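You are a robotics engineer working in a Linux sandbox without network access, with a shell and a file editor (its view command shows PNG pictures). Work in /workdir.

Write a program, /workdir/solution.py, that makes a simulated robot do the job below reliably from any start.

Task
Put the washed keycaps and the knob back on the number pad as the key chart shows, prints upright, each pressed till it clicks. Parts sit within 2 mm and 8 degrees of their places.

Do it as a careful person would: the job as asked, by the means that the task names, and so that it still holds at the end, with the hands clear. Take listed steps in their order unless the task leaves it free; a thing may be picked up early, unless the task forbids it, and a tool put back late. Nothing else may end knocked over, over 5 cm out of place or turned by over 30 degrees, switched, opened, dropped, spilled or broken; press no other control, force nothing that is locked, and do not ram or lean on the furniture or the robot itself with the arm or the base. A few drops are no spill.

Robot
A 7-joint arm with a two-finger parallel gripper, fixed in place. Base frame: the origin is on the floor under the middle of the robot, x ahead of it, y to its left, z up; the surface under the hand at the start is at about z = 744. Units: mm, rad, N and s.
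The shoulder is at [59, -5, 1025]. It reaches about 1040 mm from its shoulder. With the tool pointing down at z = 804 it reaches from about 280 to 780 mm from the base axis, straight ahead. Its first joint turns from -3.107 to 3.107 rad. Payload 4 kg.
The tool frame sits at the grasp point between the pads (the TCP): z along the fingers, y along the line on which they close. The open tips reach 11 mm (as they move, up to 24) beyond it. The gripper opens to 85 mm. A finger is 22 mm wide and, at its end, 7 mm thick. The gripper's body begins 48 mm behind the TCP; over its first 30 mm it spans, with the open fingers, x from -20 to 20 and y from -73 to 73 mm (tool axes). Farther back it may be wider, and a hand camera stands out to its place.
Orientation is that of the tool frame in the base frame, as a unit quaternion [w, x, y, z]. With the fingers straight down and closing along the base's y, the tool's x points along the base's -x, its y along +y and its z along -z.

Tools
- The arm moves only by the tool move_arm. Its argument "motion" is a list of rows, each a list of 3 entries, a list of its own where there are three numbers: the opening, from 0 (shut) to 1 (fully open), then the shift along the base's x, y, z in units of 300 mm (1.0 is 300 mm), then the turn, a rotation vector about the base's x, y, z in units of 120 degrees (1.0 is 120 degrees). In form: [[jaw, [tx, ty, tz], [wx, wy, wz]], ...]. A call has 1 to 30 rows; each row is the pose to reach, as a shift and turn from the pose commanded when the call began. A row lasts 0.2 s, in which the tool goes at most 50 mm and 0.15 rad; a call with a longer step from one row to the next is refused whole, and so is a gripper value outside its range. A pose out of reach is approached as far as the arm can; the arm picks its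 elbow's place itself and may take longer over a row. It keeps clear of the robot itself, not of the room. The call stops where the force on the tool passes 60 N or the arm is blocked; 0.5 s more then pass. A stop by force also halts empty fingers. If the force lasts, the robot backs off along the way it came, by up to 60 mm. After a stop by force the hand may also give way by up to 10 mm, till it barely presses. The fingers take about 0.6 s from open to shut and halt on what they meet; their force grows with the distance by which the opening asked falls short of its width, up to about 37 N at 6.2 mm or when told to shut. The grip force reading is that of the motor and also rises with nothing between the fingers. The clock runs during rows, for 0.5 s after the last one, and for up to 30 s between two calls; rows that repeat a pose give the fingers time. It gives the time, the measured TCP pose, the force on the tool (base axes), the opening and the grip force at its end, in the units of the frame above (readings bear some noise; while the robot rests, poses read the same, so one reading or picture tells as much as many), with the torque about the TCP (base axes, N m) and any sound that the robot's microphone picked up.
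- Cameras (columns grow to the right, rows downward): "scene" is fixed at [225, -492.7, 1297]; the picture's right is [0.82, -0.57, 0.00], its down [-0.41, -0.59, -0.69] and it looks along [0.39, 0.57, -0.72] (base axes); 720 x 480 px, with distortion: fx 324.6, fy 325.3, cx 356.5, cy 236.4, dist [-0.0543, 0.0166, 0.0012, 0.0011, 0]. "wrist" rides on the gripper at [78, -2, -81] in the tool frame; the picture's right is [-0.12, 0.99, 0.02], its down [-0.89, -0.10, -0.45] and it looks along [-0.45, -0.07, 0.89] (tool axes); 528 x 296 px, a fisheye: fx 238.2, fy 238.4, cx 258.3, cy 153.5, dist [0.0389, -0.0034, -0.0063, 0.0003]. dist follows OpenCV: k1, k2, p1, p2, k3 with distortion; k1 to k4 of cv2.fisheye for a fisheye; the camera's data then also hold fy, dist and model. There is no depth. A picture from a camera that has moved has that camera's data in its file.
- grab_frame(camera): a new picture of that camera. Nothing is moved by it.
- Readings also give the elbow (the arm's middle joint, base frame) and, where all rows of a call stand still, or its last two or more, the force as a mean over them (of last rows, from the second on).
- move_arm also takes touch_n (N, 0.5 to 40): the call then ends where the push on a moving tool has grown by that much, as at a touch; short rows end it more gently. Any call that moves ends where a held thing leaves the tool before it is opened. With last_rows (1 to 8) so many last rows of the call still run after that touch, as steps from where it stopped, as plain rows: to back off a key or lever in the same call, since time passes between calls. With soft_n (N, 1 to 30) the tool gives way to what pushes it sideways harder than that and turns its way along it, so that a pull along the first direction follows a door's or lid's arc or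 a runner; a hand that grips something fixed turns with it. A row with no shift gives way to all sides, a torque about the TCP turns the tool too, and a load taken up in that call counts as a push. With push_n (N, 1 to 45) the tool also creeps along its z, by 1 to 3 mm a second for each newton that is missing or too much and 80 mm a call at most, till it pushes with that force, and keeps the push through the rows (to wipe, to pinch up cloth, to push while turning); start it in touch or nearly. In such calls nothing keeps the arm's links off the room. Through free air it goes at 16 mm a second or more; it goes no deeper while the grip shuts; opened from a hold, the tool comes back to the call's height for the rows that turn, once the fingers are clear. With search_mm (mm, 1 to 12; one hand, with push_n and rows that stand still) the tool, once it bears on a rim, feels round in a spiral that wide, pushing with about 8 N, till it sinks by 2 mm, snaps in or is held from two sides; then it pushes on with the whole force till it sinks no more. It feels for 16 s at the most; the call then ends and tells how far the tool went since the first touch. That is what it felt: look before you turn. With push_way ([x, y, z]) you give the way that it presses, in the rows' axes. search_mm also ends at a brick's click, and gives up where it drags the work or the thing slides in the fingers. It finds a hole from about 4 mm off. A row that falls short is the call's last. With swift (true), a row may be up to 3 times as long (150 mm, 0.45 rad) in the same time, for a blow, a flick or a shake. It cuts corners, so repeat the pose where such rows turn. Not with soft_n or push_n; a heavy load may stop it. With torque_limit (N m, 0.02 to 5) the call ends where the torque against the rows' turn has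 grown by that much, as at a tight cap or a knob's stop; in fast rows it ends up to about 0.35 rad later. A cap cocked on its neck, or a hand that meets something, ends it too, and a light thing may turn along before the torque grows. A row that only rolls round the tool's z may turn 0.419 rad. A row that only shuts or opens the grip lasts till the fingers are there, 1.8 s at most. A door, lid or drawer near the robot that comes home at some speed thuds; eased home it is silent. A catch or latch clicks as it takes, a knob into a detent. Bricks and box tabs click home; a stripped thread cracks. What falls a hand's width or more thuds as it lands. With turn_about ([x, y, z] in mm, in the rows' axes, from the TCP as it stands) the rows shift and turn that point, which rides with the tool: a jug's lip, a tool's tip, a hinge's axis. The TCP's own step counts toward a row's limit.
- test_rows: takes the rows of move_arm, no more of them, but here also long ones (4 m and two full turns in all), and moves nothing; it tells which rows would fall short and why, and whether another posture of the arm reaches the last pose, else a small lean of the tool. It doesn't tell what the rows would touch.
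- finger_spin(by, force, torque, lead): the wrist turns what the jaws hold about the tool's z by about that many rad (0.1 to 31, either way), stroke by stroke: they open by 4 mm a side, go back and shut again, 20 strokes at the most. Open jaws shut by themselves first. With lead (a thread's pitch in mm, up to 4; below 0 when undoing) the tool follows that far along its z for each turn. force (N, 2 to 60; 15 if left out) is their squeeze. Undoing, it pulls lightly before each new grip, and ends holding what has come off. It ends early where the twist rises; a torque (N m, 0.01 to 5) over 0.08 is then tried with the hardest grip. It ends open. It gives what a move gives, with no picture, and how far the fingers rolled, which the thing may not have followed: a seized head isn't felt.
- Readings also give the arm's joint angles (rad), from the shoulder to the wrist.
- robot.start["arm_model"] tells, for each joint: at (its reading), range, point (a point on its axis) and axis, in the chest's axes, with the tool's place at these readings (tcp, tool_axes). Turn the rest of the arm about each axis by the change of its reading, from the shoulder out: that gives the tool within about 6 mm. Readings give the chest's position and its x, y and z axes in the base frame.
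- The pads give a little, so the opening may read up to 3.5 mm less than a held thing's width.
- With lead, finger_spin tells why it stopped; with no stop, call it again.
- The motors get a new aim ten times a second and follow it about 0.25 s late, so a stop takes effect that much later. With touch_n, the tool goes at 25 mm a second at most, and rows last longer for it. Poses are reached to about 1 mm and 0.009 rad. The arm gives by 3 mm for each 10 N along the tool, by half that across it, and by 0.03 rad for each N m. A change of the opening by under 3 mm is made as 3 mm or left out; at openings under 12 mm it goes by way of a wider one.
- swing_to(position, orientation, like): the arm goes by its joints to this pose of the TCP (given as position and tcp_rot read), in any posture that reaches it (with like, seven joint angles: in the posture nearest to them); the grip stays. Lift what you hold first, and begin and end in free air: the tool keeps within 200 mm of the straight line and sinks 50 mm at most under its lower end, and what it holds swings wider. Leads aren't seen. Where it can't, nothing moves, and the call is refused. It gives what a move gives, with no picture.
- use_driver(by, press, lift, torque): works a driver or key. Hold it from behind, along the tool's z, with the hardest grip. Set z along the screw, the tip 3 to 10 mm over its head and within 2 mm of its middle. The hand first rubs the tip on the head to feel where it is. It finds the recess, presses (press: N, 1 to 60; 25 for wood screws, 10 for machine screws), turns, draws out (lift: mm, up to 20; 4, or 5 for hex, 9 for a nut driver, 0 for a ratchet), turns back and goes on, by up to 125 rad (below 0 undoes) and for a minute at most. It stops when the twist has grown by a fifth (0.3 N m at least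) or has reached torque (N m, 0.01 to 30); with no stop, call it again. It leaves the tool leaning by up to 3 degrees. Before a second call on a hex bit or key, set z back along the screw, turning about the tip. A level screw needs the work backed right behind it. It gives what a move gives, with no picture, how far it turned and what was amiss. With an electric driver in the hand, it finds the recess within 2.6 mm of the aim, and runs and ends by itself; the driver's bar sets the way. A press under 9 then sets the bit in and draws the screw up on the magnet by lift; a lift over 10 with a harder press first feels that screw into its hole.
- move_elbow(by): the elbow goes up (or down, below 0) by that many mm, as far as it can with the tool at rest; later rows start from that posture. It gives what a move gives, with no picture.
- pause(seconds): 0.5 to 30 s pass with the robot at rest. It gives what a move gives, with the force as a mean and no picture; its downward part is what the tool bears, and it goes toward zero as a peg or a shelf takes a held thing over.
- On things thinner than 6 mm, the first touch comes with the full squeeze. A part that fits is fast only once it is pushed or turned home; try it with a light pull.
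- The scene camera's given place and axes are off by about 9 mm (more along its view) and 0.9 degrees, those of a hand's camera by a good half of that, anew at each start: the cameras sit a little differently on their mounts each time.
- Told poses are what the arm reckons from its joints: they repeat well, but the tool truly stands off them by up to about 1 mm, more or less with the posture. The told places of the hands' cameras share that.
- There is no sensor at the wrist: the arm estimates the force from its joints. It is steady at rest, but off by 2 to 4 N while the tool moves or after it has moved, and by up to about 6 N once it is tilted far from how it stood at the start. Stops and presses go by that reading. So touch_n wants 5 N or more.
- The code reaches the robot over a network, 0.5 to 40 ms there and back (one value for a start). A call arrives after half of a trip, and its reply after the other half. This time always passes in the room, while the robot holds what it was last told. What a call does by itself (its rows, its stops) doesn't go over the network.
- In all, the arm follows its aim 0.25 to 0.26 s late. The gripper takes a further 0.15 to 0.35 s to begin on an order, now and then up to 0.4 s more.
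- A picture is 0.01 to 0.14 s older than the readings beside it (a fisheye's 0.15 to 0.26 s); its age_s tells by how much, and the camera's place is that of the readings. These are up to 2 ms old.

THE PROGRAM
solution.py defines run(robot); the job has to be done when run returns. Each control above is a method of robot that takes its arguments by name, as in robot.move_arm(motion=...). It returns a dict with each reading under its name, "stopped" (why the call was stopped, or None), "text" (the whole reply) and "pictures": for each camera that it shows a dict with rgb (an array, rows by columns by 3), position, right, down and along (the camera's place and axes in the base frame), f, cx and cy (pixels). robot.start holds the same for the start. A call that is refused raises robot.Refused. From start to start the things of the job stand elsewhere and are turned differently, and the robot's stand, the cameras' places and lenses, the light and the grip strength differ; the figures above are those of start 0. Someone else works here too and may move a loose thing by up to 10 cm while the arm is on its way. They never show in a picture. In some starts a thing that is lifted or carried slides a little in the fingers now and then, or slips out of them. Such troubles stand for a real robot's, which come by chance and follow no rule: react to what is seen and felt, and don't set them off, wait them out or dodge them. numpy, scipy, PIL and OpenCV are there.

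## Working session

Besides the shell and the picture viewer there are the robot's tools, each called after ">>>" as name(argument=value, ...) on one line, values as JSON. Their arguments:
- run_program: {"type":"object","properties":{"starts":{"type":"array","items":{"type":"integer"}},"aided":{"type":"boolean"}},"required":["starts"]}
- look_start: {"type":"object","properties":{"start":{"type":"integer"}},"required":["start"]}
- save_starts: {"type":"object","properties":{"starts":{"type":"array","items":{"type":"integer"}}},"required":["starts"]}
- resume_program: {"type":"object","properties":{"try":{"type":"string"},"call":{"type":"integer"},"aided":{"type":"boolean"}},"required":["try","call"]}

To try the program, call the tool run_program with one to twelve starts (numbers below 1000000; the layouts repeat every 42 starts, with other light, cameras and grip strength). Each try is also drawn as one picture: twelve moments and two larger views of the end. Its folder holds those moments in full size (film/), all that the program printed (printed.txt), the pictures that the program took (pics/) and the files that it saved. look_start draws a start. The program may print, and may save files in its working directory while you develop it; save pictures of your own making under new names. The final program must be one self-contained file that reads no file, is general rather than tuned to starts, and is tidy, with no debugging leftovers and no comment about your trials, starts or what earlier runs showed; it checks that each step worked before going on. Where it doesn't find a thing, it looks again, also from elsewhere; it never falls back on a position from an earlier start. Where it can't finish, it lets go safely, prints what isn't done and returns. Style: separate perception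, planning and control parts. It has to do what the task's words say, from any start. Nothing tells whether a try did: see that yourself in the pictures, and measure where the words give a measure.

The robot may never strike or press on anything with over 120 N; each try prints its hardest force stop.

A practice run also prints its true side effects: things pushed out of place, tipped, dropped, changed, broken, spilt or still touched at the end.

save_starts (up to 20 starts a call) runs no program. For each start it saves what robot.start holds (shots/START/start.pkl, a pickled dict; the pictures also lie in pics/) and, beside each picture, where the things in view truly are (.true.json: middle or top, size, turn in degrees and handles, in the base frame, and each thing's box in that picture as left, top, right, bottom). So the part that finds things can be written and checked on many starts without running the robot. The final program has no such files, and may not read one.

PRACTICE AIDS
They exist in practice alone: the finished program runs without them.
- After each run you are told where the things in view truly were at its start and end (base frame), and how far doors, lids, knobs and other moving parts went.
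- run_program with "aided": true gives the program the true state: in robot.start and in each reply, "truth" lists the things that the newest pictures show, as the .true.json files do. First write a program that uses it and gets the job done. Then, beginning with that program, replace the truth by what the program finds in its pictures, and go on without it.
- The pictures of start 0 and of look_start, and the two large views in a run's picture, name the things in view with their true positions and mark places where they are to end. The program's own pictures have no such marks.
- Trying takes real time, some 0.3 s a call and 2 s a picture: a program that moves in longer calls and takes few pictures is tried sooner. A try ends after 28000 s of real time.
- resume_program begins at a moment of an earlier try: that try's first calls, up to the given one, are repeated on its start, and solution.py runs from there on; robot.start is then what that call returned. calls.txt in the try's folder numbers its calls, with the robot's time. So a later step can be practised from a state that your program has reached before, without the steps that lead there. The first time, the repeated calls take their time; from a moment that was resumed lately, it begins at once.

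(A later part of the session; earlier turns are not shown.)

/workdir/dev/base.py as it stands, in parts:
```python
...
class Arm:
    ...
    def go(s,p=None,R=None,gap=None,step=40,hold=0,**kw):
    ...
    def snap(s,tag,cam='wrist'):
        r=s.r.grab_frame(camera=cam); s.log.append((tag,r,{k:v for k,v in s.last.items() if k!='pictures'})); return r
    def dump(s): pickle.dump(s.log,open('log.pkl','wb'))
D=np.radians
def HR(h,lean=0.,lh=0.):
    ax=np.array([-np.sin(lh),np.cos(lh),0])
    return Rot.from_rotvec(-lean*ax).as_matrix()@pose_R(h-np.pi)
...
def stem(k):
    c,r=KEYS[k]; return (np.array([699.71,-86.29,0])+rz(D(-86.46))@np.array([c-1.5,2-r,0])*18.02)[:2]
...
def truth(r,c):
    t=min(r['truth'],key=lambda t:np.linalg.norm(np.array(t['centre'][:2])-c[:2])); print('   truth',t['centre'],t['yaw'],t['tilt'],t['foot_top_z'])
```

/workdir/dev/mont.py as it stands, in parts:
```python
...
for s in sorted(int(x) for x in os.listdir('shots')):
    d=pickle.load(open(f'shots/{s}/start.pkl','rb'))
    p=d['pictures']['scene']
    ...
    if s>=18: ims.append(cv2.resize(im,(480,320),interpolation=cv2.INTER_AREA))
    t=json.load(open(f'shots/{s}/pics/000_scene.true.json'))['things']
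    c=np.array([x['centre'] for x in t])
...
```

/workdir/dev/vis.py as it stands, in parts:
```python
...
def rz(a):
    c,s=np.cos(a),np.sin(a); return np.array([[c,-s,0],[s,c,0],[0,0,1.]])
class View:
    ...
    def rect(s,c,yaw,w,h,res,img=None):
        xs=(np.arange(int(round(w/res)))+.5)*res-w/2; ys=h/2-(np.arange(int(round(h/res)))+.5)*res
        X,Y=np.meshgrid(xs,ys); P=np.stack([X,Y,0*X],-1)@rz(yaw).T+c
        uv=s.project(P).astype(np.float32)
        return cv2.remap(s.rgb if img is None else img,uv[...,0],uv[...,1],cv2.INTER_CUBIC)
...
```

View /workdir/out/a.png

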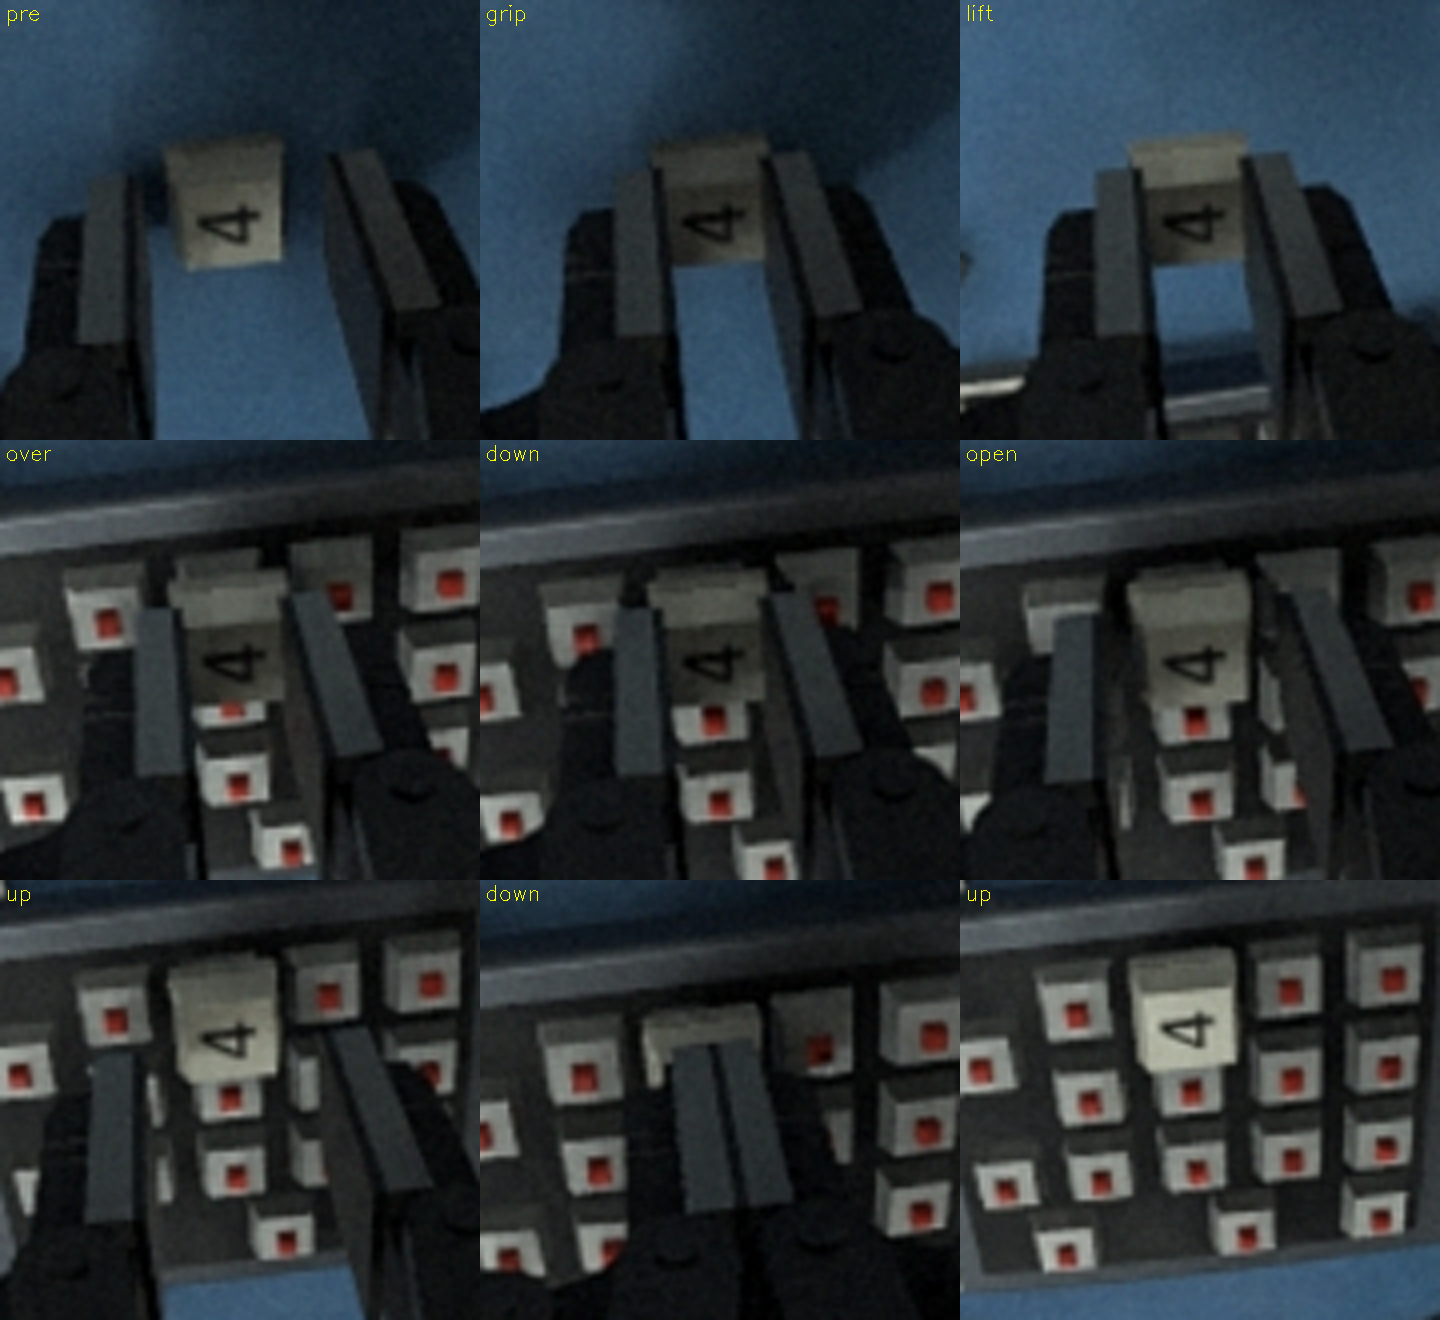

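>>> resume_program(try="006_start0", call=32, aided=true)

```text
start 0: the program ran to its end; ended at 104 s after 57 calls; force stops 0; side effects: none; picture: runs/007_start0/film.png
truly, at the start (base frame, mm): keycap middle [710.0, -282.0, 755.0], turned -46.0 degrees; keycap middle [804.0, -301.0, 755.0], turned -101.0 degrees; keycap middle [640.0, -13.0, 755.0], turned 55.0 degrees; keycap middle [715.0, -180.0, 755.0], turned -122.0 degrees; long keycap middle [762.0, -177.0, 755.0], turned 113.0 degrees; long keycap middle [638.0, -170.0, 755.0], turned -121.0 degrees; wide keycap middle [730.0, -246.0, 755.0], turned 168.0 degrees; keycap middle [696.0, 75.0, 755.0], turned -76.0 degrees; keycap middle [774.0, -5.0, 755.0], turned -145.0 degrees; keycap middle [706.0, 129.0, 755.0], turned 36.0 degrees; keycap middle [797.0, -214.0, 755.0], turned 28.0 degrees; keycap middle [695.0, 28.0, 755.0], turned 90.0 degrees; keycap middle [784.0, 47.0, 755.0], turned -141.0 degrees; keycap middle [651.0, -306.0, 755.0], turned 180.0 degrees; keycap middle [599.0, 119.0, 755.0], turned -74.0 degrees; keycap middle [632.0, 86.0, 755.0], turned -41.0 degrees
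truly, at the end (base frame, mm): keycap middle [710.0, -282.0, 755.0], turned -46.0 degrees; keycap middle [804.0, -301.0, 755.0], turned -101.0 degrees; keycap middle [640.0, -13.0, 755.0], turned 55.0 degrees; keycap middle [715.0, -180.0, 755.0], turned -122.0 degrees; long keycap middle [762.0, -177.0, 755.0], turned 113.0 degrees; long keycap middle [638.0, -170.0, 755.0], turned -121.0 degrees; wide keycap middle [730.0, -246.0, 755.0], turned 168.0 degrees; keycap middle [696.0, 75.0, 755.0], turned -76.0 degrees; keycap middle [774.0, -5.0, 755.0], turned -145.0 degrees; keycap middle [706.0, 129.0, 755.0], turned 36.0 degrees; keycap middle [797.0, -214.0, 755.0], turned 28.0 degrees; keycap middle [697.0, -60.0, 775.0], turned -89.0 degrees; keycap middle [784.0, 47.0, 755.0], turned -141.0 degrees; keycap middle [651.0, -306.0, 755.0], turned 180.0 degrees; keycap middle [599.0, 119.0, 755.0], turned -74.0 degrees; keycap middle [632.0, 86.0, 755.0], turned -41.0 degrees
d [696.04 -59.31 799.  ] err [0.66 0.01 2.6 ] rot [ 0.  -0.3 -0. ] F [1.58, 0.06, 2.54] gap 14.1 36.7  
-3 0 82.4 cmd [695.04 -59.31 799.  ] err [1.36 0.11 2.9 ] rot [ 0.  -0.3 -0. ] F [1.69, -0.11, 2.61] gap 14.1 36.5  
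 84.8 cmd [698.04 -59.31 800.5 ] err [-0.24  0.01  2.3 ] rot [ 0.4 -0.1 -0.1] F [-0.5, -0.2, 0.0] gap 0.0 26.9 stopped in row 5: the held thing left the tool; the commanded pose is now the measured one {'heard': 'snap', 'stopped in row 5': 'the held thing left the tool; the commanded pose is now the measured one'}
press 85.9 cmd [697.54 -59.31 798.5 ] err [ 0.16 -0.09  4.2 ] rot [ 0.4 -0.2 -0.1] F [-0.53, 0.92, 2.14] gap 0.0 26.8  
press 87.1 cmd [697.04 -59.31 796.5 ] err [ 0.76 -0.09  6.1 ] rot [ 0.4 -0.2 -0.1] F [-1.14, 1.05, 3.82] gap 0.0 26.8  
press 88.2 cmd [696.54 -59.31 794.5 ] err [ 1.16 -0.09  8.1 ] rot [ 0.3 -0.4 -0.1] F [-1.06, 0.77, 6.03] gap 0.0 27.3  
press 89.3 cmd [696.04 -59.31 792.5 ] err [ 1.66 -0.09 10.  ] rot [ 0.3 -0.4 -0.1] F [-2.18, 0.81, 8.83] gap 0.0 26.9  
press 90.4 cmd [695.54 -59.31 790.5 ] err [ 2.06 -0.09 12.  ] rot [ 0.3 -0.8 -0.2] F [-0.2, 1.02, 10.9] gap 0.0 26.7  
press 91.5 cmd [695.04 -59.31 788.5 ] err [ 2.56 -0.09 13.9 ] rot [ 0.3 -0.8 -0.2] F [-1.23, 1.1, 13.7] gap 0.0 27.0  
press 92.6 cmd [694.54 -59.31 786.5 ] err [ 3.06 -0.09 15.9 ] rot [ 0.3 -0.8 -0.2] F [-2.48, 1.21, 16.54] gap 0.0 26.8  
press 93.7 cmd [694.04 -59.31 784.5 ] err [ 3.46 -0.09 17.9 ] rot [ 0.3 -0.9 -0.2] F [-2.35, 0.71, 18.9] gap 0.0 27.1  
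press 94.8 cmd [693.54 -59.31 782.5 ] err [ 3.96 -0.09 19.8 ] rot [ 0.4 -1.  -0.2] F [-2.95, 1.51, 21.53] gap 0.0 27.1  
press 96.0 cmd [693.04 -59.31 780.5 ] err [ 4.46 -0.09 21.8 ] rot [ 0.3 -1.2 -0.1] F [-3.11, 1.1, 23.97] gap 0.0 27.3  
press 97.1 cmd [692.54 -59.31 778.5 ] err [ 4.86 -0.19 23.5 ] rot [ 0.3 -1.2 -0.1] F [-4.35, 1.16, 26.8] gap 0.0 27.3  
press 98.2 cmd [692.04 -59.31 776.5 ] err [ 5.36 -0.19 25.5 ] rot [ 0.4 -1.3  0. ] F [-4.75, 1.98, 29.41] gap 0.0 26.9  
press 99.3 cmd [691.54 -59.31 774.5 ] err [ 5.76 -0.19 27.5 ] rot [ 0.3 -1.5 -0.1] F [-4.32, 1.55, 31.68] gap 0.0 27.2  
   truth [697.0, -60.0, 775.0] -89.0 0 [770.0, 780.0]
 101.6 cmd [698.04 -59.31 800.5 ] err [-0.44 -0.49  2.2 ] rot [ 0.3 -0.2 -0.1] F [-0.62, -0.19, 0.14] gap 0.0 26.8  
   truth [697.0, -60.0, 775.0] -89.0 0 [770.0, 780.0]
open 102.8 cmd [698.04 -59.31 800.5 ] err [-0.54 -0.49  2.  ] rot [ 0.3 -0.2 -0.1] F [-0.32, -0.04, -0.67] gap 23.9 0.1  
   truth [697.0, -60.0, 775.0] -89.0 0 [770.0, 780.0]
```

```bash
cd /workdir && head -22 $(ls -d runs/* | tail -1)/printed.txt
```

```text
0 0 34.3 cmd [698.04 -59.31 799.  ] err [0.16 0.01 2.  ] rot [ 0.  -0.2  0. ] F [-0.51, 0.08, 1.73] gap 14.5 37.2  
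0 1 37.2 cmd [698.04 -58.31 799.  ] err [-0.14 -0.59  2.  ] rot [ 0.  -0.2  0. ] F [-0.67, -1.96, 2.29] gap 14.5 36.4  
0 1.5 40.0 cmd [698.04 -57.81 799.  ] err [-0.14 -0.79  2.2 ] rot [-0.1 -0.2 -0. ] F [0.24, -0.97, 3.29] gap 14.5 36.8  
0 2 42.8 cmd [698.04 -57.31 799.  ] err [-0.04 -1.39  1.9 ] rot [-0.2 -0.2 -0.2] F [-0.14, -2.82, 1.66] gap 14.5 36.9  
0 3 45.6 cmd [698.04 -56.31 799.  ] err [0.66 0.41 4.4 ] rot [ 0.  -0.2  0. ] F [-2.56, -0.49, 5.03] gap 14.5 36.9  
0 5 48.5 cmd [698.04 -54.31 799.  ] err [0.56 0.31 4.3 ] rot [ 0.1 -0.2  0. ] F [-2.12, 0.62, 4.73] gap 14.5 36.5  
0 7 51.3 cmd [698.04 -52.31 799.  ] err [0.46 0.21 4.3 ] rot [-0.1 -0.2 -0. ] F [-2.06, 0.26, 5.35] gap 14.5 36.5  
0 -1 54.1 cmd [698.04 -60.31 799.  ] err [-0.54  1.01  1.9 ] rot [ 0.1 -0.2  0. ] F [-0.52, 1.65, 2.13] gap 14.5 36.9  
0 -1.5 57.0 cmd [698.04 -60.81 799.  ] err [0.06 0.41 1.9 ] rot [ 0.1 -0.2  0. ] F [-0.81, 1.78, 1.83] gap 14.5 36.8  
0 -2 59.8 cmd [698.04 -61.31 799.  ] err [-0.34  0.61  2.1 ] rot [ 0.2 -0.2  0. ] F [-1.05, 0.97, 2.43] gap 14.5 37.0  
0 -3 62.6 cmd [698.04 -62.31 799.  ] err [-0.14  1.31  2.3 ] rot [0.2 0.  0. ] F [-3.04, 0.98, 2.77] gap 14.5 36.9  
0 -5 65.4 cmd [698.04 -64.31 799.  ] err [0.76 0.01 4.6 ] rot [ 0.  -0.2  0. ] F [-1.36, 0.02, 4.14] gap 14.5 36.8  
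1 0 68.2 cmd [699.04 -59.31 799.  ] err [-0.84  0.11  2.  ] rot [0. 0. 0.] F [-2.09, 0.48, 2.98] gap 14.5 36.6  
2 0 71.1 cmd [700.04 -59.31 799.  ] err [-0.94  0.11  1.9 ] rot [0. 0. 0.] F [-1.07, 1.17, 3.07] gap 14.5 37.1  
3 0 73.9 cmd [701.04 -59.31 799.  ] err [-1.44  0.01  2.2 ] rot [-0.   0.2 -0. ] F [-3.23, -0.36, 4.03] gap 14.5 36.5  
-1 0 76.7 cmd [697.04 -59.31 799.  ] err [0.36 0.31 2.2 ] rot [ 0.  -0.3 -0. ] F [2.08, -1.65, 1.46] gap 14.5 36.8  
-2 0 79.6 cmd [696.04 -59.31 799.  ] err [0.66 0.01 2.6 ] rot [ 0.  -0.3 -0. ] F [1.58, 0.06, 2.54] gap 14.1 36.7  
-3 0 82.4 cmd [695.04 -59.31 799.  ] err [1.36 0.11 2.9 ] rot [ 0.  -0.3 -0. ] F [1.69, -0.11, 2.61] gap 14.1 36.5  
 84.8 cmd [698.04 -59.31 800.5 ] err [-0.24  0.01  2.3 ] rot [ 0.4 -0.1 -0.1] F [-0.5, -0.2, 0.0] gap 0.0 26.9 stopped in row 5: the held thing left the tool; the commanded pose is now the measured one {'heard': 'snap', 'stopped in row 5': 'the held thing left the tool; the commanded pose is now the measured one'}
press 85.9 cmd [697.54 -59.31 798.5 ] err [ 0.16 -0.09  4.2 ] rot [ 0.4 -0.2 -0.1] F [-0.53, 0.92, 2.14] gap 0.0 26.8  
press 87.1 cmd [697.04 -59.31 796.5 ] err [ 0.76 -0.09  6.1 ] rot [ 0.4 -0.2 -0.1] F [-1.14, 1.05, 3.82] gap 0.0 26.8  
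press 88.2 cmd [696.54 -59.31 794.5 ] err [ 1.16 -0.09  8.1 ] rot [ 0.3 -0.4 -0.1] F [-1.06, 0.77, 6.03] gap 0.0 27.3  
```

```bash
cd /workdir && cat dev/base.py > solution.py; cat >> solution.py <<'E'
def brief(a,tag):
    r=a.last; print('  ',tag,r['position'],r.get('mean force',r['wrist_force']),r['finger_gap'],r['gripper_force'],r.get('heard',''),r['stopped'] or '')
def run(robot):
    a=Arm(robot)
    a.go([660,40,850],HR(D(90)),gap=26,hold=2)
    def job(key,xy,yaw,depth,off,k=0):
        print(key,depth,off)
        hs=[(yaw+90*i+180)%360-180 for i in range(4)]
        i=min([k,k+2],key=lambda i:abs(abs(hs[i])-90)); h=hs[i]; hp=(-86.46+90*i+180)%360-180
        a.go([*xy,815],HR(D((h+a.h)/2)),gap=26)
        a.go([*xy,800],HR(D(h)),gap=26)
        a.go([*xy,782.9-depth],step=8,hold=1)
        a.go(gap=12.5); brief(a,'grip')
        a.go([*xy,815],step=15)
        s=stem(key)+off
        a.go([*s,815],HR(D((hp+h)/2)))
        a.go([*s,808],HR(D(hp)),hold=1); a.h=hp
        a.go([*s,802.9-depth],step=2,hold=2); brief(a,'down')
        a.go([*s,a.last['position'][2]+0.2],hold=1)
        a.go(gap=20); brief(a,'open')
        a.go([*s,812]); truth(a.snap('rel'),a.p)
        a.go(gap=0)
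        a.go([*s,802.5],step=3,hold=2); brief(a,'touch')
        for k in range(1,12):
            r=a.go([s[0]-0.36*3*k,s[1]+0.036*3*k,802.5-3*k],hold=2)
            if r.get('heard'): break
        brief(a,f'press {k}')
        a.go([*s,802],step=8,hold=2); brief(a,'after')
        a.go([*s,815],gap=26); truth(a.snap('done'),a.p)
    a.h=90
    job('7',(599,119),-74,4,(0,0))
    job('1',(774,-5),-145,4,(0,0))
    job('4',(695,28),90,4,(0,0))
    job('8',(632,86),-41,3,(0,0))
    job('2',(706,129),36,3,(0,0))
    job('5',(696,75),-76,5,(1,1))
    job('/',(640,-13),55,4,(-1,1.5))
    for h in (90,45,-45,-90):
        c=np.array([762,150]); p=c-45*np.array([np.cos(D(h)),np.sin(D(h))])
        a.go([*p,795],HR(D(h),D(5)),gap=85,hold=2); a.snap('knob')
    a.dump()
E
```

```text
(no output)
```

>>> run_program(starts=[0], aided=true)

```text
start 0: the program ran to its end; ended at 237 s after 189 calls; force stops 0; side effects: none; picture: runs/008_start0/film.png
truly, at the start (base frame, mm): keycap middle [710.0, -282.0, 755.0], turned -46.0 degrees; keycap middle [804.0, -301.0, 755.0], turned -101.0 degrees; keycap middle [640.0, -13.0, 755.0], turned 55.0 degrees; keycap middle [715.0, -180.0, 755.0], turned -122.0 degrees; long keycap middle [762.0, -177.0, 755.0], turned 113.0 degrees; long keycap middle [638.0, -170.0, 755.0], turned -121.0 degrees; wide keycap middle [730.0, -246.0, 755.0], turned 168.0 degrees; keycap middle [696.0, 75.0, 755.0], turned -76.0 degrees; keycap middle [774.0, -5.0, 755.0], turned -145.0 degrees; keycap middle [706.0, 129.0, 755.0], turned 36.0 degrees; keycap middle [797.0, -214.0, 755.0], turned 28.0 degrees; keycap middle [695.0, 28.0, 755.0], turned 90.0 degrees; keycap middle [784.0, 47.0, 755.0], turned -141.0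 degrees; keycap middle [651.0, -306.0, 755.0], turned 180.0 degrees; keycap middle [599.0, 119.0, 755.0], turned -74.0 degrees; keycap middle [632.0, 86.0, 755.0], turned -41.0 degrees
truly, at the end (base frame, mm): keycap middle [710.0, -282.0, 755.0], turned -46.0 degrees; keycap middle [804.0, -301.0, 755.0], turned -101.0 degrees; keycap middle [735.0, -76.0, 775.0], turned -92.0 degrees; keycap middle [715.0, -180.0, 755.0], turned -122.0 degrees; long keycap middle [762.0, -177.0, 755.0], turned 113.0 degrees; long keycap middle [638.0, -170.0, 755.0], turned -121.0 degrees; wide keycap middle [730.0, -246.0, 755.0], turned 168.0 degrees; keycap middle [699.0, -78.0, 775.0], turned -86.0 degrees; keycap middle [680.0, -62.0, 775.0], turned -86.0 degrees; keycap middle [681.0, -80.0, 775.0], turned -86.0 degrees; keycap middle [797.0, -214.0, 755.0], turned 28.0 degrees; keycap middle [698.0, -60.0, 775.0], turned -86.0 degrees; keycap middle [784.0, 47.0, 755.0], turned -141.0 degrees; keycap middle [651.0, -306.0, 755.0], turned 180.0 degrees; keycap middle [716.0, -59.0, 775.0], turned -86.0 degrees; keycap middle [717.0, -77.0, 775.0], turned -86.0 degrees
0.0]
4 4 (0, 0)
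   grip [694.9, 28.0, 779.2] [-0.09, -0.57, 0.28] 14.7 18.5  
   down [698.7, -59.3, 802.6] [-3.34, 0.1, 5.17] 14.7 18.4  
   open [698.0, -59.0, 802.9] [-0.89, -0.59, -0.21] 19.9 0.0  
   truth [698.0, -59.0, 776.0] -86.0 0 [771.0, 781.0]
   touch [698.1, -59.4, 803.6] [-0.26, 0.01, 0.65] 0.0 26.6  
   press 8 [696.9, -59.7, 802.0] [1.89, -0.35, 29.8] 0.0 26.9 snap 
   after [697.9, -59.7, 802.7] [-0.69, 0.62, 0.5] 0.0 27.1  
   truth [698.0, -60.0, 775.0] -86.0 0 [770.0, 780.0]
8 3 (0, 0)
   grip [631.7, 85.9, 780.3] [0.37, -0.48, -0.86] 14.5 17.8  
   down [717.3, -76.5, 801.2] [-0.47, 0.47, 1.78] 14.5 17.3  
   open [716.9, -76.1, 801.2] [-0.11, -0.08, -0.86] 20.4 0.1  
   truth [717.0, -76.0, 776.0] -87.0 0 [771.0, 781.0]
   touch [716.8, -76.1, 803.8] [-1.18, 0.45, -0.05] 0.0 26.7  
   press 9 [716.1, -76.2, 802.1] [0.93, -0.19, 30.18] 0.0 26.9 snap 
   after [716.8, -76.2, 802.6] [-0.51, 0.18, 0.91] 0.0 26.3  
   truth [717.0, -76.0, 775.0] -86.0 0 [770.0, 780.0]
2 3 (0, 0)
   grip [705.5, 128.8, 779.5] [0.17, -1.11, 0.19] 14.5 19.0  
   down [681.1, -78.4, 802.5] [-1.56, -0.22, 2.87] 14.5 18.9  
   open [680.5, -78.8, 802.9] [-0.79, -0.19, -1.37] 19.5 0.0  
   truth [681.0, -80.0, 776.0] -86.0 0 [771.0, 781.0]
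   touch [680.5, -79.0, 803.5] [-0.91, 0.44, 1.86] 0.0 27.2  
   press 8 [679.7, -78.9, 802.0] [-0.45, 1.33, 29.51] 0.0 26.9 snap 
   after [680.3, -79.0, 802.5] [-0.57, -0.66, 1.05] 0.0 26.4  
   truth [681.0, -80.0, 775.0] -86.0 0 [770.0, 780.0]
5 5 (1, 1)
   grip [695.4, 74.9, 777.9] [-0.97, -0.62, -0.59] 15.1 17.9  
   down [699.6, -77.0, 802.7] [-2.97, 0.35, 7.97] 15.1 17.9  
   open [699.5, -77.0, 802.8] [-0.01, 0.18, 0.61] 20.4 0.1  
   truth [699.0, -78.0, 776.0] -86.0 0 [771.0, 781.0]
   touch [699.4, -76.6, 803.6] [-0.41, -0.32, 1.82] 0.0 26.4  
   press 9 [698.5, -76.9, 802.1] [0.33, -1.13, 31.58] 0.0 27.1 snap 
   after [699.3, -76.7, 802.3] [0.57, -0.42, 1.04] 0.0 26.3  
   truth [699.0, -78.0, 775.0] -86.0 0 [770.0, 780.0]
/ 4 (-1, 1.5)
   grip [639.0, -13.3, 779.1] [-0.83, 0.48, -1.25] 14.7 18.2  
   down [733.9, -74.3, 802.6] [0.25, -0.46, 4.67] 14.7 18.2  
   open [733.0, -74.2, 802.7] [1.03, 0.4, 0.01] 19.9 0.3  
   truth [735.0, -76.0, 776.0] -92.0 0 [771.0, 781.0]
   touch [733.4, -74.4, 803.8] [-0.9, -0.15, 1.81] 0.0 27.0  
   press 9 [732.3, -74.2, 801.9] [0.4, -1.71, 29.97] 0.0 26.8 snap 
   after [732.7, -74.2, 802.4] [-0.68, -0.15, 0.15] 0.0 26.7  
   truth [735.0, -76.0, 775.0] -92.0 0 [770.0, 780.0]
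```

```bash
cd /workdir; head -30 $(ls -d runs/* | tail -1)/printed.txt
```

```text
7 4 (0, 0)
   grip [599.6, 119.2, 779.4] [-0.48, -1.41, -0.17] 14.7 18.6  
   down [716.3, -59.0, 800.3] [-0.46, 0.28, 0.84] 14.7 18.6  
   open [716.3, -58.2, 800.1] [0.15, -0.09, -1.12] 19.5 0.0  
   truth [717.0, -58.0, 776.0] -87.0 0 [771.0, 781.0]
   touch [716.0, -58.1, 803.6] [-1.06, -0.45, 1.83] 0.0 27.0  
   press 9 [714.8, -58.2, 802.1] [0.1, -0.28, 31.2] 0.0 27.3 snap 
   after [715.9, -58.4, 802.4] [-0.37, -1.13, -0.32] 0.0 27.0  
   truth [716.0, -58.0, 775.0] -87.0 0 [770.0, 780.0]
1 4 (0, 0)
   grip [773.9, -5.1, 779.1] [-0.75, -1.53, -1.42] 14.7 17.8  
   down [680.0, -60.3, 800.2] [-0.25, -0.75, 2.73] 14.7 17.7  
   open [679.8, -60.3, 800.2] [-0.04, -0.7, 0.61] 19.9 0.1  
   truth [680.0, -61.0, 776.0] -87.0 0 [771.0, 781.0]
   touch [680.2, -59.9, 803.6] [0.41, -0.51, 1.35] 0.0 27.0  
   press 9 [679.4, -60.0, 802.1] [1.11, -0.83, 33.48] 0.0 27.1 snap 
   after [680.1, -60.3, 802.7] [0.37, -0.08, -0.71] 0.0 26.9  
   truth [680.0, -61.0, 775.0] -86.0 0 [770.0, 780.0]
4 4 (0, 0)
   grip [694.9, 28.0, 779.2] [-0.09, -0.57, 0.28] 14.7 18.5  
   down [698.7, -59.3, 802.6] [-3.34, 0.1, 5.17] 14.7 18.4  
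   open [698.0, -59.0, 802.9] [-0.89, -0.59, -0.21] 19.9 0.0  
   truth [698.0, -59.0, 776.0] -86.0 0 [771.0, 781.0]
   touch [698.1, -59.4, 803.6] [-0.26, 0.01, 0.65] 0.0 26.6  
   press 8 [696.9, -59.7, 802.0] [1.89, -0.35, 29.8] 0.0 26.9 snap 
   after [697.9, -59.7, 802.7] [-0.69, 0.62, 0.5] 0.0 27.1  
   truth [698.0, -60.0, 775.0] -86.0 0 [770.0, 780.0]
8 3 (0, 0)
   grip [631.7, 85.9, 780.3] [0.37, -0.48, -0.86] 14.5 17.8  
   down [717.3, -76.5, 801.2] [-0.47, 0.47, 1.78] 14.5 17.3  
```

```bash
cd /workdir/dev && cat > knob.py <<'E'
from vis import *
z=np.load('z5.npy')
L=pickle.load(open('../runs/008_start0/log.pkl','rb'))
V=[View(r['pictures']['wrist'],z[5:11]) for t,r,l in L if t=='knob']
A=np.hstack([v.rect(np.array([762,150,762.]),0,50,50,0.125) for v in V])
L2=pickle.load(open('../runs/005_start0/log.pkl','rb'))
V=[View(r['pictures']['wrist'],z[5:11]) for t,r,l in L2 if t=='pad']
B=np.hstack([V[i].rect(z[:3]+rz(z[3])@[24,64,-6],z[3],40,40,0.1) for i in (1,4,8,11)])
V=[View(r['pictures']['wrist'],z[5:11]) for t,r,l in L if t in('rel','done')]
C=np.hstack([V[i].rect(z[:3]+rz(z[3])@[-15,5,9],z[3],100,100,0.25) for i in (-4,-3,-2,-1)])
cv2.imwrite('../out/a.png',np.clip(np.vstack([A,B,C])*1.4,0,255).astype(np.uint8)[...,::-1])
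E
python3 knob.py
```

```text
(no output)
```

View /workdir/out/a.png

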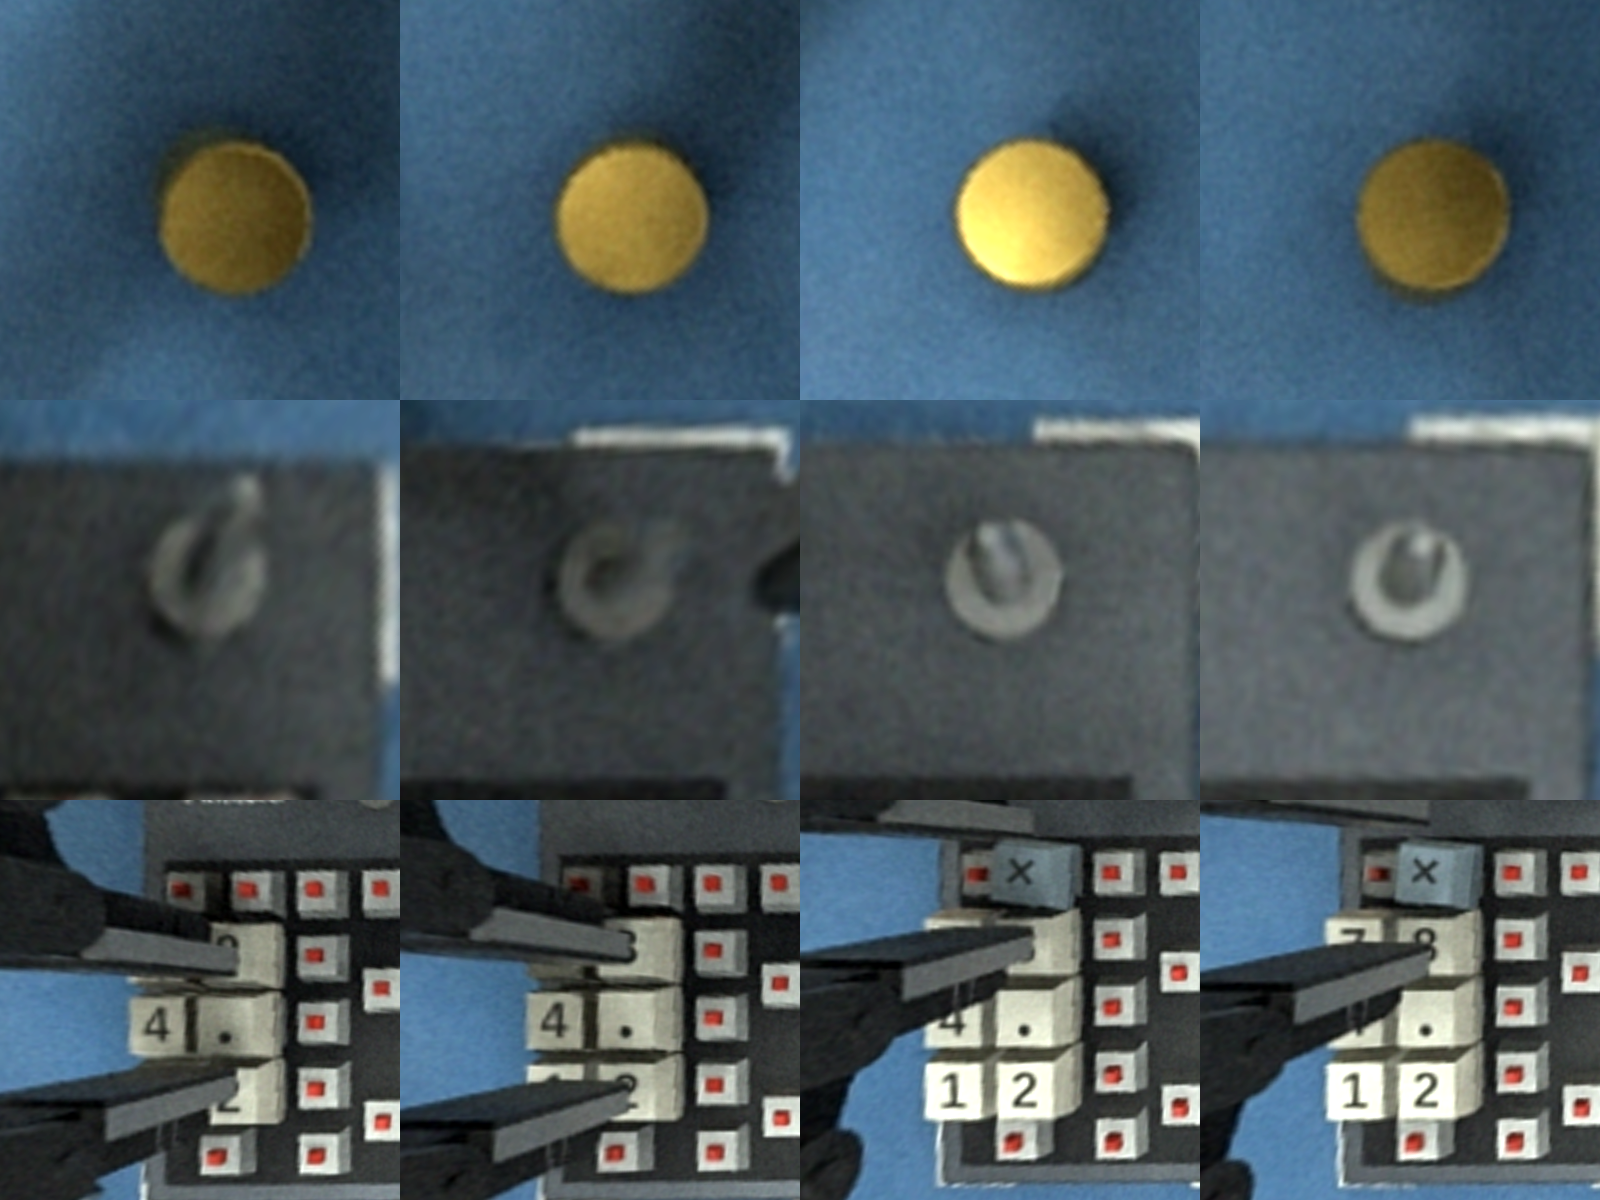

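```bash
cd /workdir && mkdir -p src && cat > src/00_head.py <<'E'
"""Put the keycaps and the knob back on the number pad.

Perception finds the mat, calibrates the hand camera on the pad's red stems and reads each cap by
fitting a model of its shape and print.  Planning chooses grips that the arm can reach at both ends.
Control takes a part by its top edge, sets it on its stem and presses it until it clicks.
Units are mm, rad and N in the base frame.
"""
from dataclasses import dataclass, field, replace
from functools import lru_cache

import cv2
import numpy as np
from scipy import ndimage
from scipy.interpolate import CubicSpline
from scipy.optimize import least_squares, linear_sum_assignment
from scipy.spatial.transform import Rotation
from scipy.special import ndtr

DEG = np.pi / 180
UP = np.array([0.0, 0.0, 1.0])
ROUGH_TABLE_Z = 744.0

# The number pad at full size; its true scale is measured.  Pad axes: x to the right, y to the top row.
PITCH = 19.05
KEY_CHART = {  # print: column, row, width and height in key pitches
    "Num": (0, 0, 1, 1), "/": (1, 0, 1, 1), "x": (2, 0, 1, 1), "-": (3, 0, 1, 1),
    "7": (0, 1, 1, 1), "8": (1, 1, 1, 1), "9": (2, 1, 1, 1), "+": (3, 1.5, 1, 2),
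    "4": (0, 2, 1, 1), "5": (1, 2, 1, 1), "6": (2, 2, 1, 1),
    "1": (0, 3, 1, 1), "2": (1, 3, 1, 1), "3": (2, 3, 1, 1), "Enter": (3, 3.5, 1, 2),
    "0": (0.5, 4, 2, 1), ".": (2, 4, 1, 1),
}
KNOB = "knob"
SEATS = {name: ((col - 1.5) * PITCH, (2 - row) * PITCH) for name, (col, row, _, _) in KEY_CHART.items()}
SEATS[KNOB] = (26.0, 70.0)
STEM_Z = 22.4  # middle of a red stem, over the mat
CAP_FOOT, CAP_TOP, CAP_HEIGHT = 18.0, 15.2, 11.0
KNOB_WIDTH, KNOB_HEIGHT = 20.0, 14.0


def turn(vector):
    return Rotation.from_rotvec(vector).as_matrix()


def turn_z(angle):
    c, s = np.cos(angle), np.sin(angle)
    return np.array([[c, -s, 0.0], [s, c, 0.0], [0.0, 0.0, 1.0]])


def turn_between(start, end):
    return Rotation.from_matrix(end @ start.T).as_rotvec()


def way(angle):
    return np.array([np.cos(angle), np.sin(angle), 0.0])


def wrap(angle, period=2 * np.pi):
    return (angle + period / 2) % period - period / 2


def at_height(point, z):
    return np.array([point[0], point[1], z])


def level_distance(a, b):
    return float(np.hypot(a[0] - b[0], a[1] - b[1]))


E
cat > src/10_view.py <<'E'
# ======================================================================================================
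# Perception
# ======================================================================================================

class View:
    """A picture with its camera.  `mount` corrects the told place and axes (shift and turn in camera axes)."""

    def __init__(self, picture, mount=(0.0,) * 6):
        self.rgb = np.asarray(picture["rgb"], np.float32)
        self.focal = np.array([picture["f"], picture.get("fy", picture["f"])])
        self.middle = np.array([picture["cx"], picture["cy"]])
        self.dist = np.asarray(picture.get("dist", np.zeros(5)), float)
        self.fisheye = picture.get("model") == "fisheye"
        self.told_place = np.asarray(picture["position"], float)
        axes = np.array([picture["right"], picture["down"], picture["along"]], float).T
        self.told_axes = Rotation.from_matrix(axes).as_matrix()
        self.clear = np.ones(self.rgb.shape[:2], bool)
        self.correct(mount)

    def correct(self, mount):
        self.place = self.told_place + self.told_axes @ np.asarray(mount[:3])
        self.axes = self.told_axes @ turn(mount[3:])
        return self

    def _stretch(self, square):
        k = self.dist
        if self.fisheye:
            return 1 + square * (k[0] + square * (k[1] + square * (k[2] + square * k[3])))
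        square = np.minimum(square, 3.0)
        return 1 + square * (k[0] + square * (k[1] + square * k[4]))

    def project(self, points):
        local = (np.asarray(points, float) - self.place) @ self.axes
        off_axis = np.hypot(local[..., 0], local[..., 1]) + 1e-9
        if self.fisheye:
            radius = np.minimum(np.arctan2(off_axis, local[..., 2]), 1.45)
        else:
            radius = off_axis / np.maximum(local[..., 2], 1.0)
        radius = radius * self._stretch(radius ** 2)
        return local[..., :2] * (radius / off_axis)[..., None] * self.focal + self.middle

    def rays(self, pixels):
        flat = (np.asarray(pixels, float) - self.middle) / self.focal
        seen = np.linalg.norm(flat, axis=-1) + 1e-9
        radius = seen
        for _ in range(8):
            radius = seen / self._stretch(np.minimum(radius ** 2, 2.1))
        angle = radius if self.fisheye else np.arctan(radius)
        return np.concatenate([flat * (np.sin(angle) / seen)[..., None], np.cos(angle)[..., None]], -1) @ self.axes.T

    def on_level(self, pixels, z):
        rays = self.rays(pixels)
        return self.place + rays * ((z - self.place[2]) / np.minimum(rays[..., 2], -1e-3))[..., None]

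    def sample(self, image, points):
        """The values of an image of this view at a grid of points; 0 outside the picture."""
        pixels = np.clip(self.project(points), -99, 9999).astype(np.float32)
        return cv2.remap(image.astype(np.float32), pixels[..., 0], pixels[..., 1], cv2.INTER_LINEAR)

    def blueness(self, blur=1.0):
        smooth = cv2.GaussianBlur(self.rgb, (0, 0), blur)
        return np.log((smooth[..., 2] + 4) / (smooth[..., 0] + 4))


def level_grid(middle, half, step):
    ticks = np.arange(-half, half + step / 2, step)
    x, y = np.meshgrid(ticks, ticks)
    return np.stack([x, y, np.zeros_like(x)], -1) + middle


def guess_pad_places(view, step=5.0):
    """Where the pad may be, the likeliest first: the widest gap in each large blue patch at table height."""
    grid = level_grid(ROUGH_TABLE_Z * UP + 10 * UP, 1150, step)
    blue = ndimage.binary_opening(view.sample(view.blueness(), grid) > 0.3, iterations=2)
    labels, count = ndimage.label(blue)
    guesses = []
    for label in range(1, count + 1):
        cells = np.argwhere(labels == label)[:, ::-1]
        area = len(cells) * step ** 2
        if area < 20000:
            continue
        hull = cv2.fillConvexPoly(np.zeros(blue.shape, np.uint8), cv2.convexHull(cells.astype(np.int32)), 1) > 0
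        depth = ndimage.gaussian_filter(ndimage.distance_transform_edt(hull & ~blue) * step, 3)
        place = grid[np.unravel_index(depth.argmax(), depth.shape)] if depth.max() > 20 else grid[hull].mean(0)
        if 300 < np.hypot(*place[:2]) < 900:
            guesses.append((area, at_height(place, ROUGH_TABLE_Z)))
    return [place for _, place in sorted(guesses, key=lambda guess: -guess[0])]


E
cat > dev/t0.py <<'E'
import pickle,json,os
exec(open('src/00_head.py').read()+open('src/10_view.py').read())
np.set_printoptions(suppress=True,precision=0)
ims=[];o=[]
for s in sorted(int(x) for x in os.listdir('shots')):
    d=pickle.load(open(f'shots/{s}/start.pkl','rb'))
    c=np.array([x['centre'] for x in json.load(open(f'shots/{s}/pics/000_scene.true.json'))['things']])
    v=View(d['pictures']['scene']); g=guess_pad_places(v)
    o.append(f"{s}:n{len(g)} {(g[0]-c.mean(0))[:2]} r{np.hypot(g[0][0]-60,g[0][1]):.0f}")
    if s<42:
        az=np.arctan2(g[0][1],g[0][0]) if abs(g[0][1])>400 else 0
        G=level_grid(np.zeros(3),400,3)[55:215]@turn_z(az-np.pi/2).T+at_height(g[0],c[0,2]-7)
        im=v.sample(v.rgb,G)[::-1].astype(np.uint8).copy(); cv2.putText(im,str(s),(2,14),0,.5,(255,0,0)); ims.append(im)
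print('; '.join(o))
cv2.imwrite('out/a.png',np.vstack([np.hstack(ims[i:i+6]) for i in range(0,42,6)])[...,::-1])
E
python3 dev/t0.py; python3 -c "
import pickle
L=pickle.load(open('runs/005_start0/log.pkl','rb'))
print(L[16][2]['text'][-330:])"
```

```text
2.059]
elbow: [421.9, -206.9, 1082.1]
out of reach, approached as far as the arm can: row 2 (row 2: joint 4 at its end (1 is at the shoulder); short by 17.0 mm and 0.0 rad)
joints allow a turn about the tool's z of: [5.061, -0.873]
chest position: [0.1, 0.0, 1024.9]
chest axes: [[1.0, 0.0, 0.0], [0.0, 1.0, 0.0], [0.0, 0.0, 1.0]]Traceback (most recent call last):
  File "/workdir/dev/t0.py", line 9, in <module>
    o.append(f"{s}:n{len(g)} {(g[0]-c.mean(0))[:2]} r{np.hypot(g[0][0]-60,g[0][1]):.0f}")
                               ~^^^
IndexError: list index out of range
```

View /workdir/out/a.png

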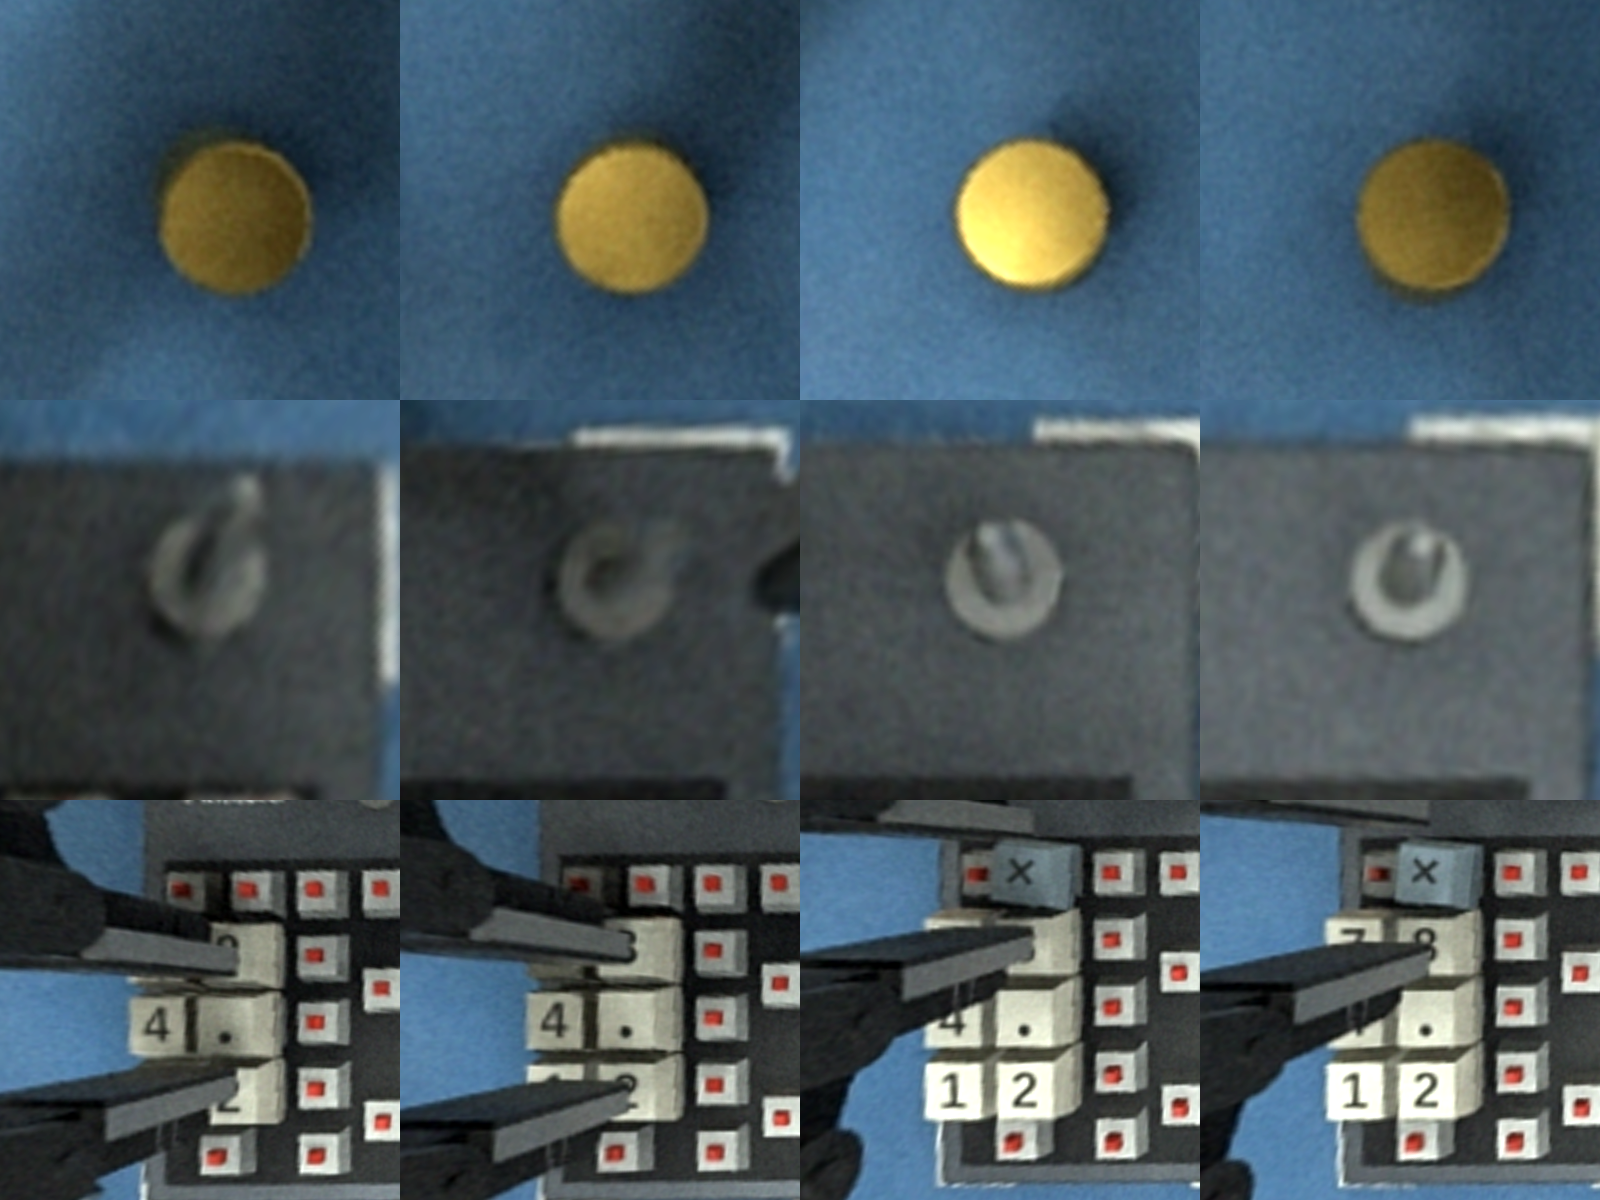

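```bash
cd /workdir && python3 - <<'E'
s=open('src/10_view.py').read()
s=s[:s.index('def guess_pad_places')]+'''def guess_pad_places(view, step=5.0):
    """Where the pad may be, the likeliest first: the widest gap in each large blue patch at table height."""
    grid = level_grid((ROUGH_TABLE_Z + 10) * UP, 1150, step)
    blueness = view.sample(view.blueness() + 9, grid) - 9
    guesses = []
    for level in np.arange(-0.2, 0.8, 0.1):
        blue = ndimage.binary_opening(blueness > level, iterations=2)
        labels, count = ndimage.label(blue)
        for label in range(1, count + 1):
            patch = labels == label
            if not 30000 < patch.sum() * step ** 2 < 260000:
                continue
            outline = cv2.convexHull(np.argwhere(patch)[:, ::-1].astype(np.int32))
            hull = cv2.fillConvexPoly(np.zeros(blue.shape, np.uint8), outline, 1) > 0
            depth = ndimage.gaussian_filter(ndimage.distance_transform_edt(hull & ~blue) * step, 3)
            has_gap = 20 < depth.max() < 60
            place = grid[np.unravel_index(depth.argmax(), depth.shape)] if has_gap else grid[hull].mean(0)
            if 300 < np.hypot(*place[:2]) < 900:
                merit = np.median(blueness[patch]) + 2 * patch.sum() / hull.sum() + has_gap * depth.max() / 30
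                guesses.append((merit, at_height(place, ROUGH_TABLE_Z)))
    places = []
    for _, place in sorted(guesses, key=lambda guess: -guess[0]):
        if all(level_distance(place, other) > 80 for other in places):
            places.append(place)
    return places


'''
open('src/10_view.py','w').write(s)
E
python3 dev/t0.py
```

```text
0:n3 [22. 13.] r674; 1:n4 [  4. -16.] r606; 2:n2 [27. 27.] r638; 3:n4 [-14.  39.] r617; 4:n2 [  2. -11.] r618; 5:n1 [6. 6.] r571; 6:n2 [26. 25.] r603; 7:n3 [12. 39.] r590; 8:n1 [20. 23.] r674; 9:n2 [ 6. -2.] r628; 10:n1 [ 26. -15.] r623; 11:n1 [ 0. 29.] r622; 12:n2 [ 4. -6.] r602; 13:n3 [33. 23.] r606; 14:n2 [10. -7.] r614; 15:n2 [ 1. 22.] r577; 16:n1 [3. 2.] r576; 17:n1 [13. 30.] r615; 18:n3 [ 8. -3.] r594; 19:n3 [-17.  33.] r592; 20:n2 [41. 32.] r619; 21:n1 [52. 21.] r622; 22:n4 [26. 33.] r616; 23:n3 [10. -6.] r587; 24:n1 [ 7. 15.] r665; 25:n2 [ 4. 33.] r553; 26:n1 [14. -9.] r622; 27:n2 [-18. -27.] r623; 28:n2 [35. -3.] r611; 29:n2 [-13.  15.] r536; 30:n2 [-15. -11.] r572; 31:n1 [ 9. 41.] r608; 32:n1 [-5. 31.] r600; 33:n2 [ 20. -12.] r572; 34:n2 [31.  5.] r646; 35:n1 [6. 3.] r632; 36:n7 [-11.  10.] r645; 37:n4 [-4. 33.] r654; 38:n2 [24. 15.] r587; 39:n1 [ 24. -13.] r650; 40:n1 [ 14. -10.] r613; 41:n3 [16. -1.] r554; 42:n3 [ 2. 18.] r654; 43:n2 [ 14. -16.] r616; 84:n2 [ 32. -42.] r692; 126:n1 [22.  3.] r675
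```

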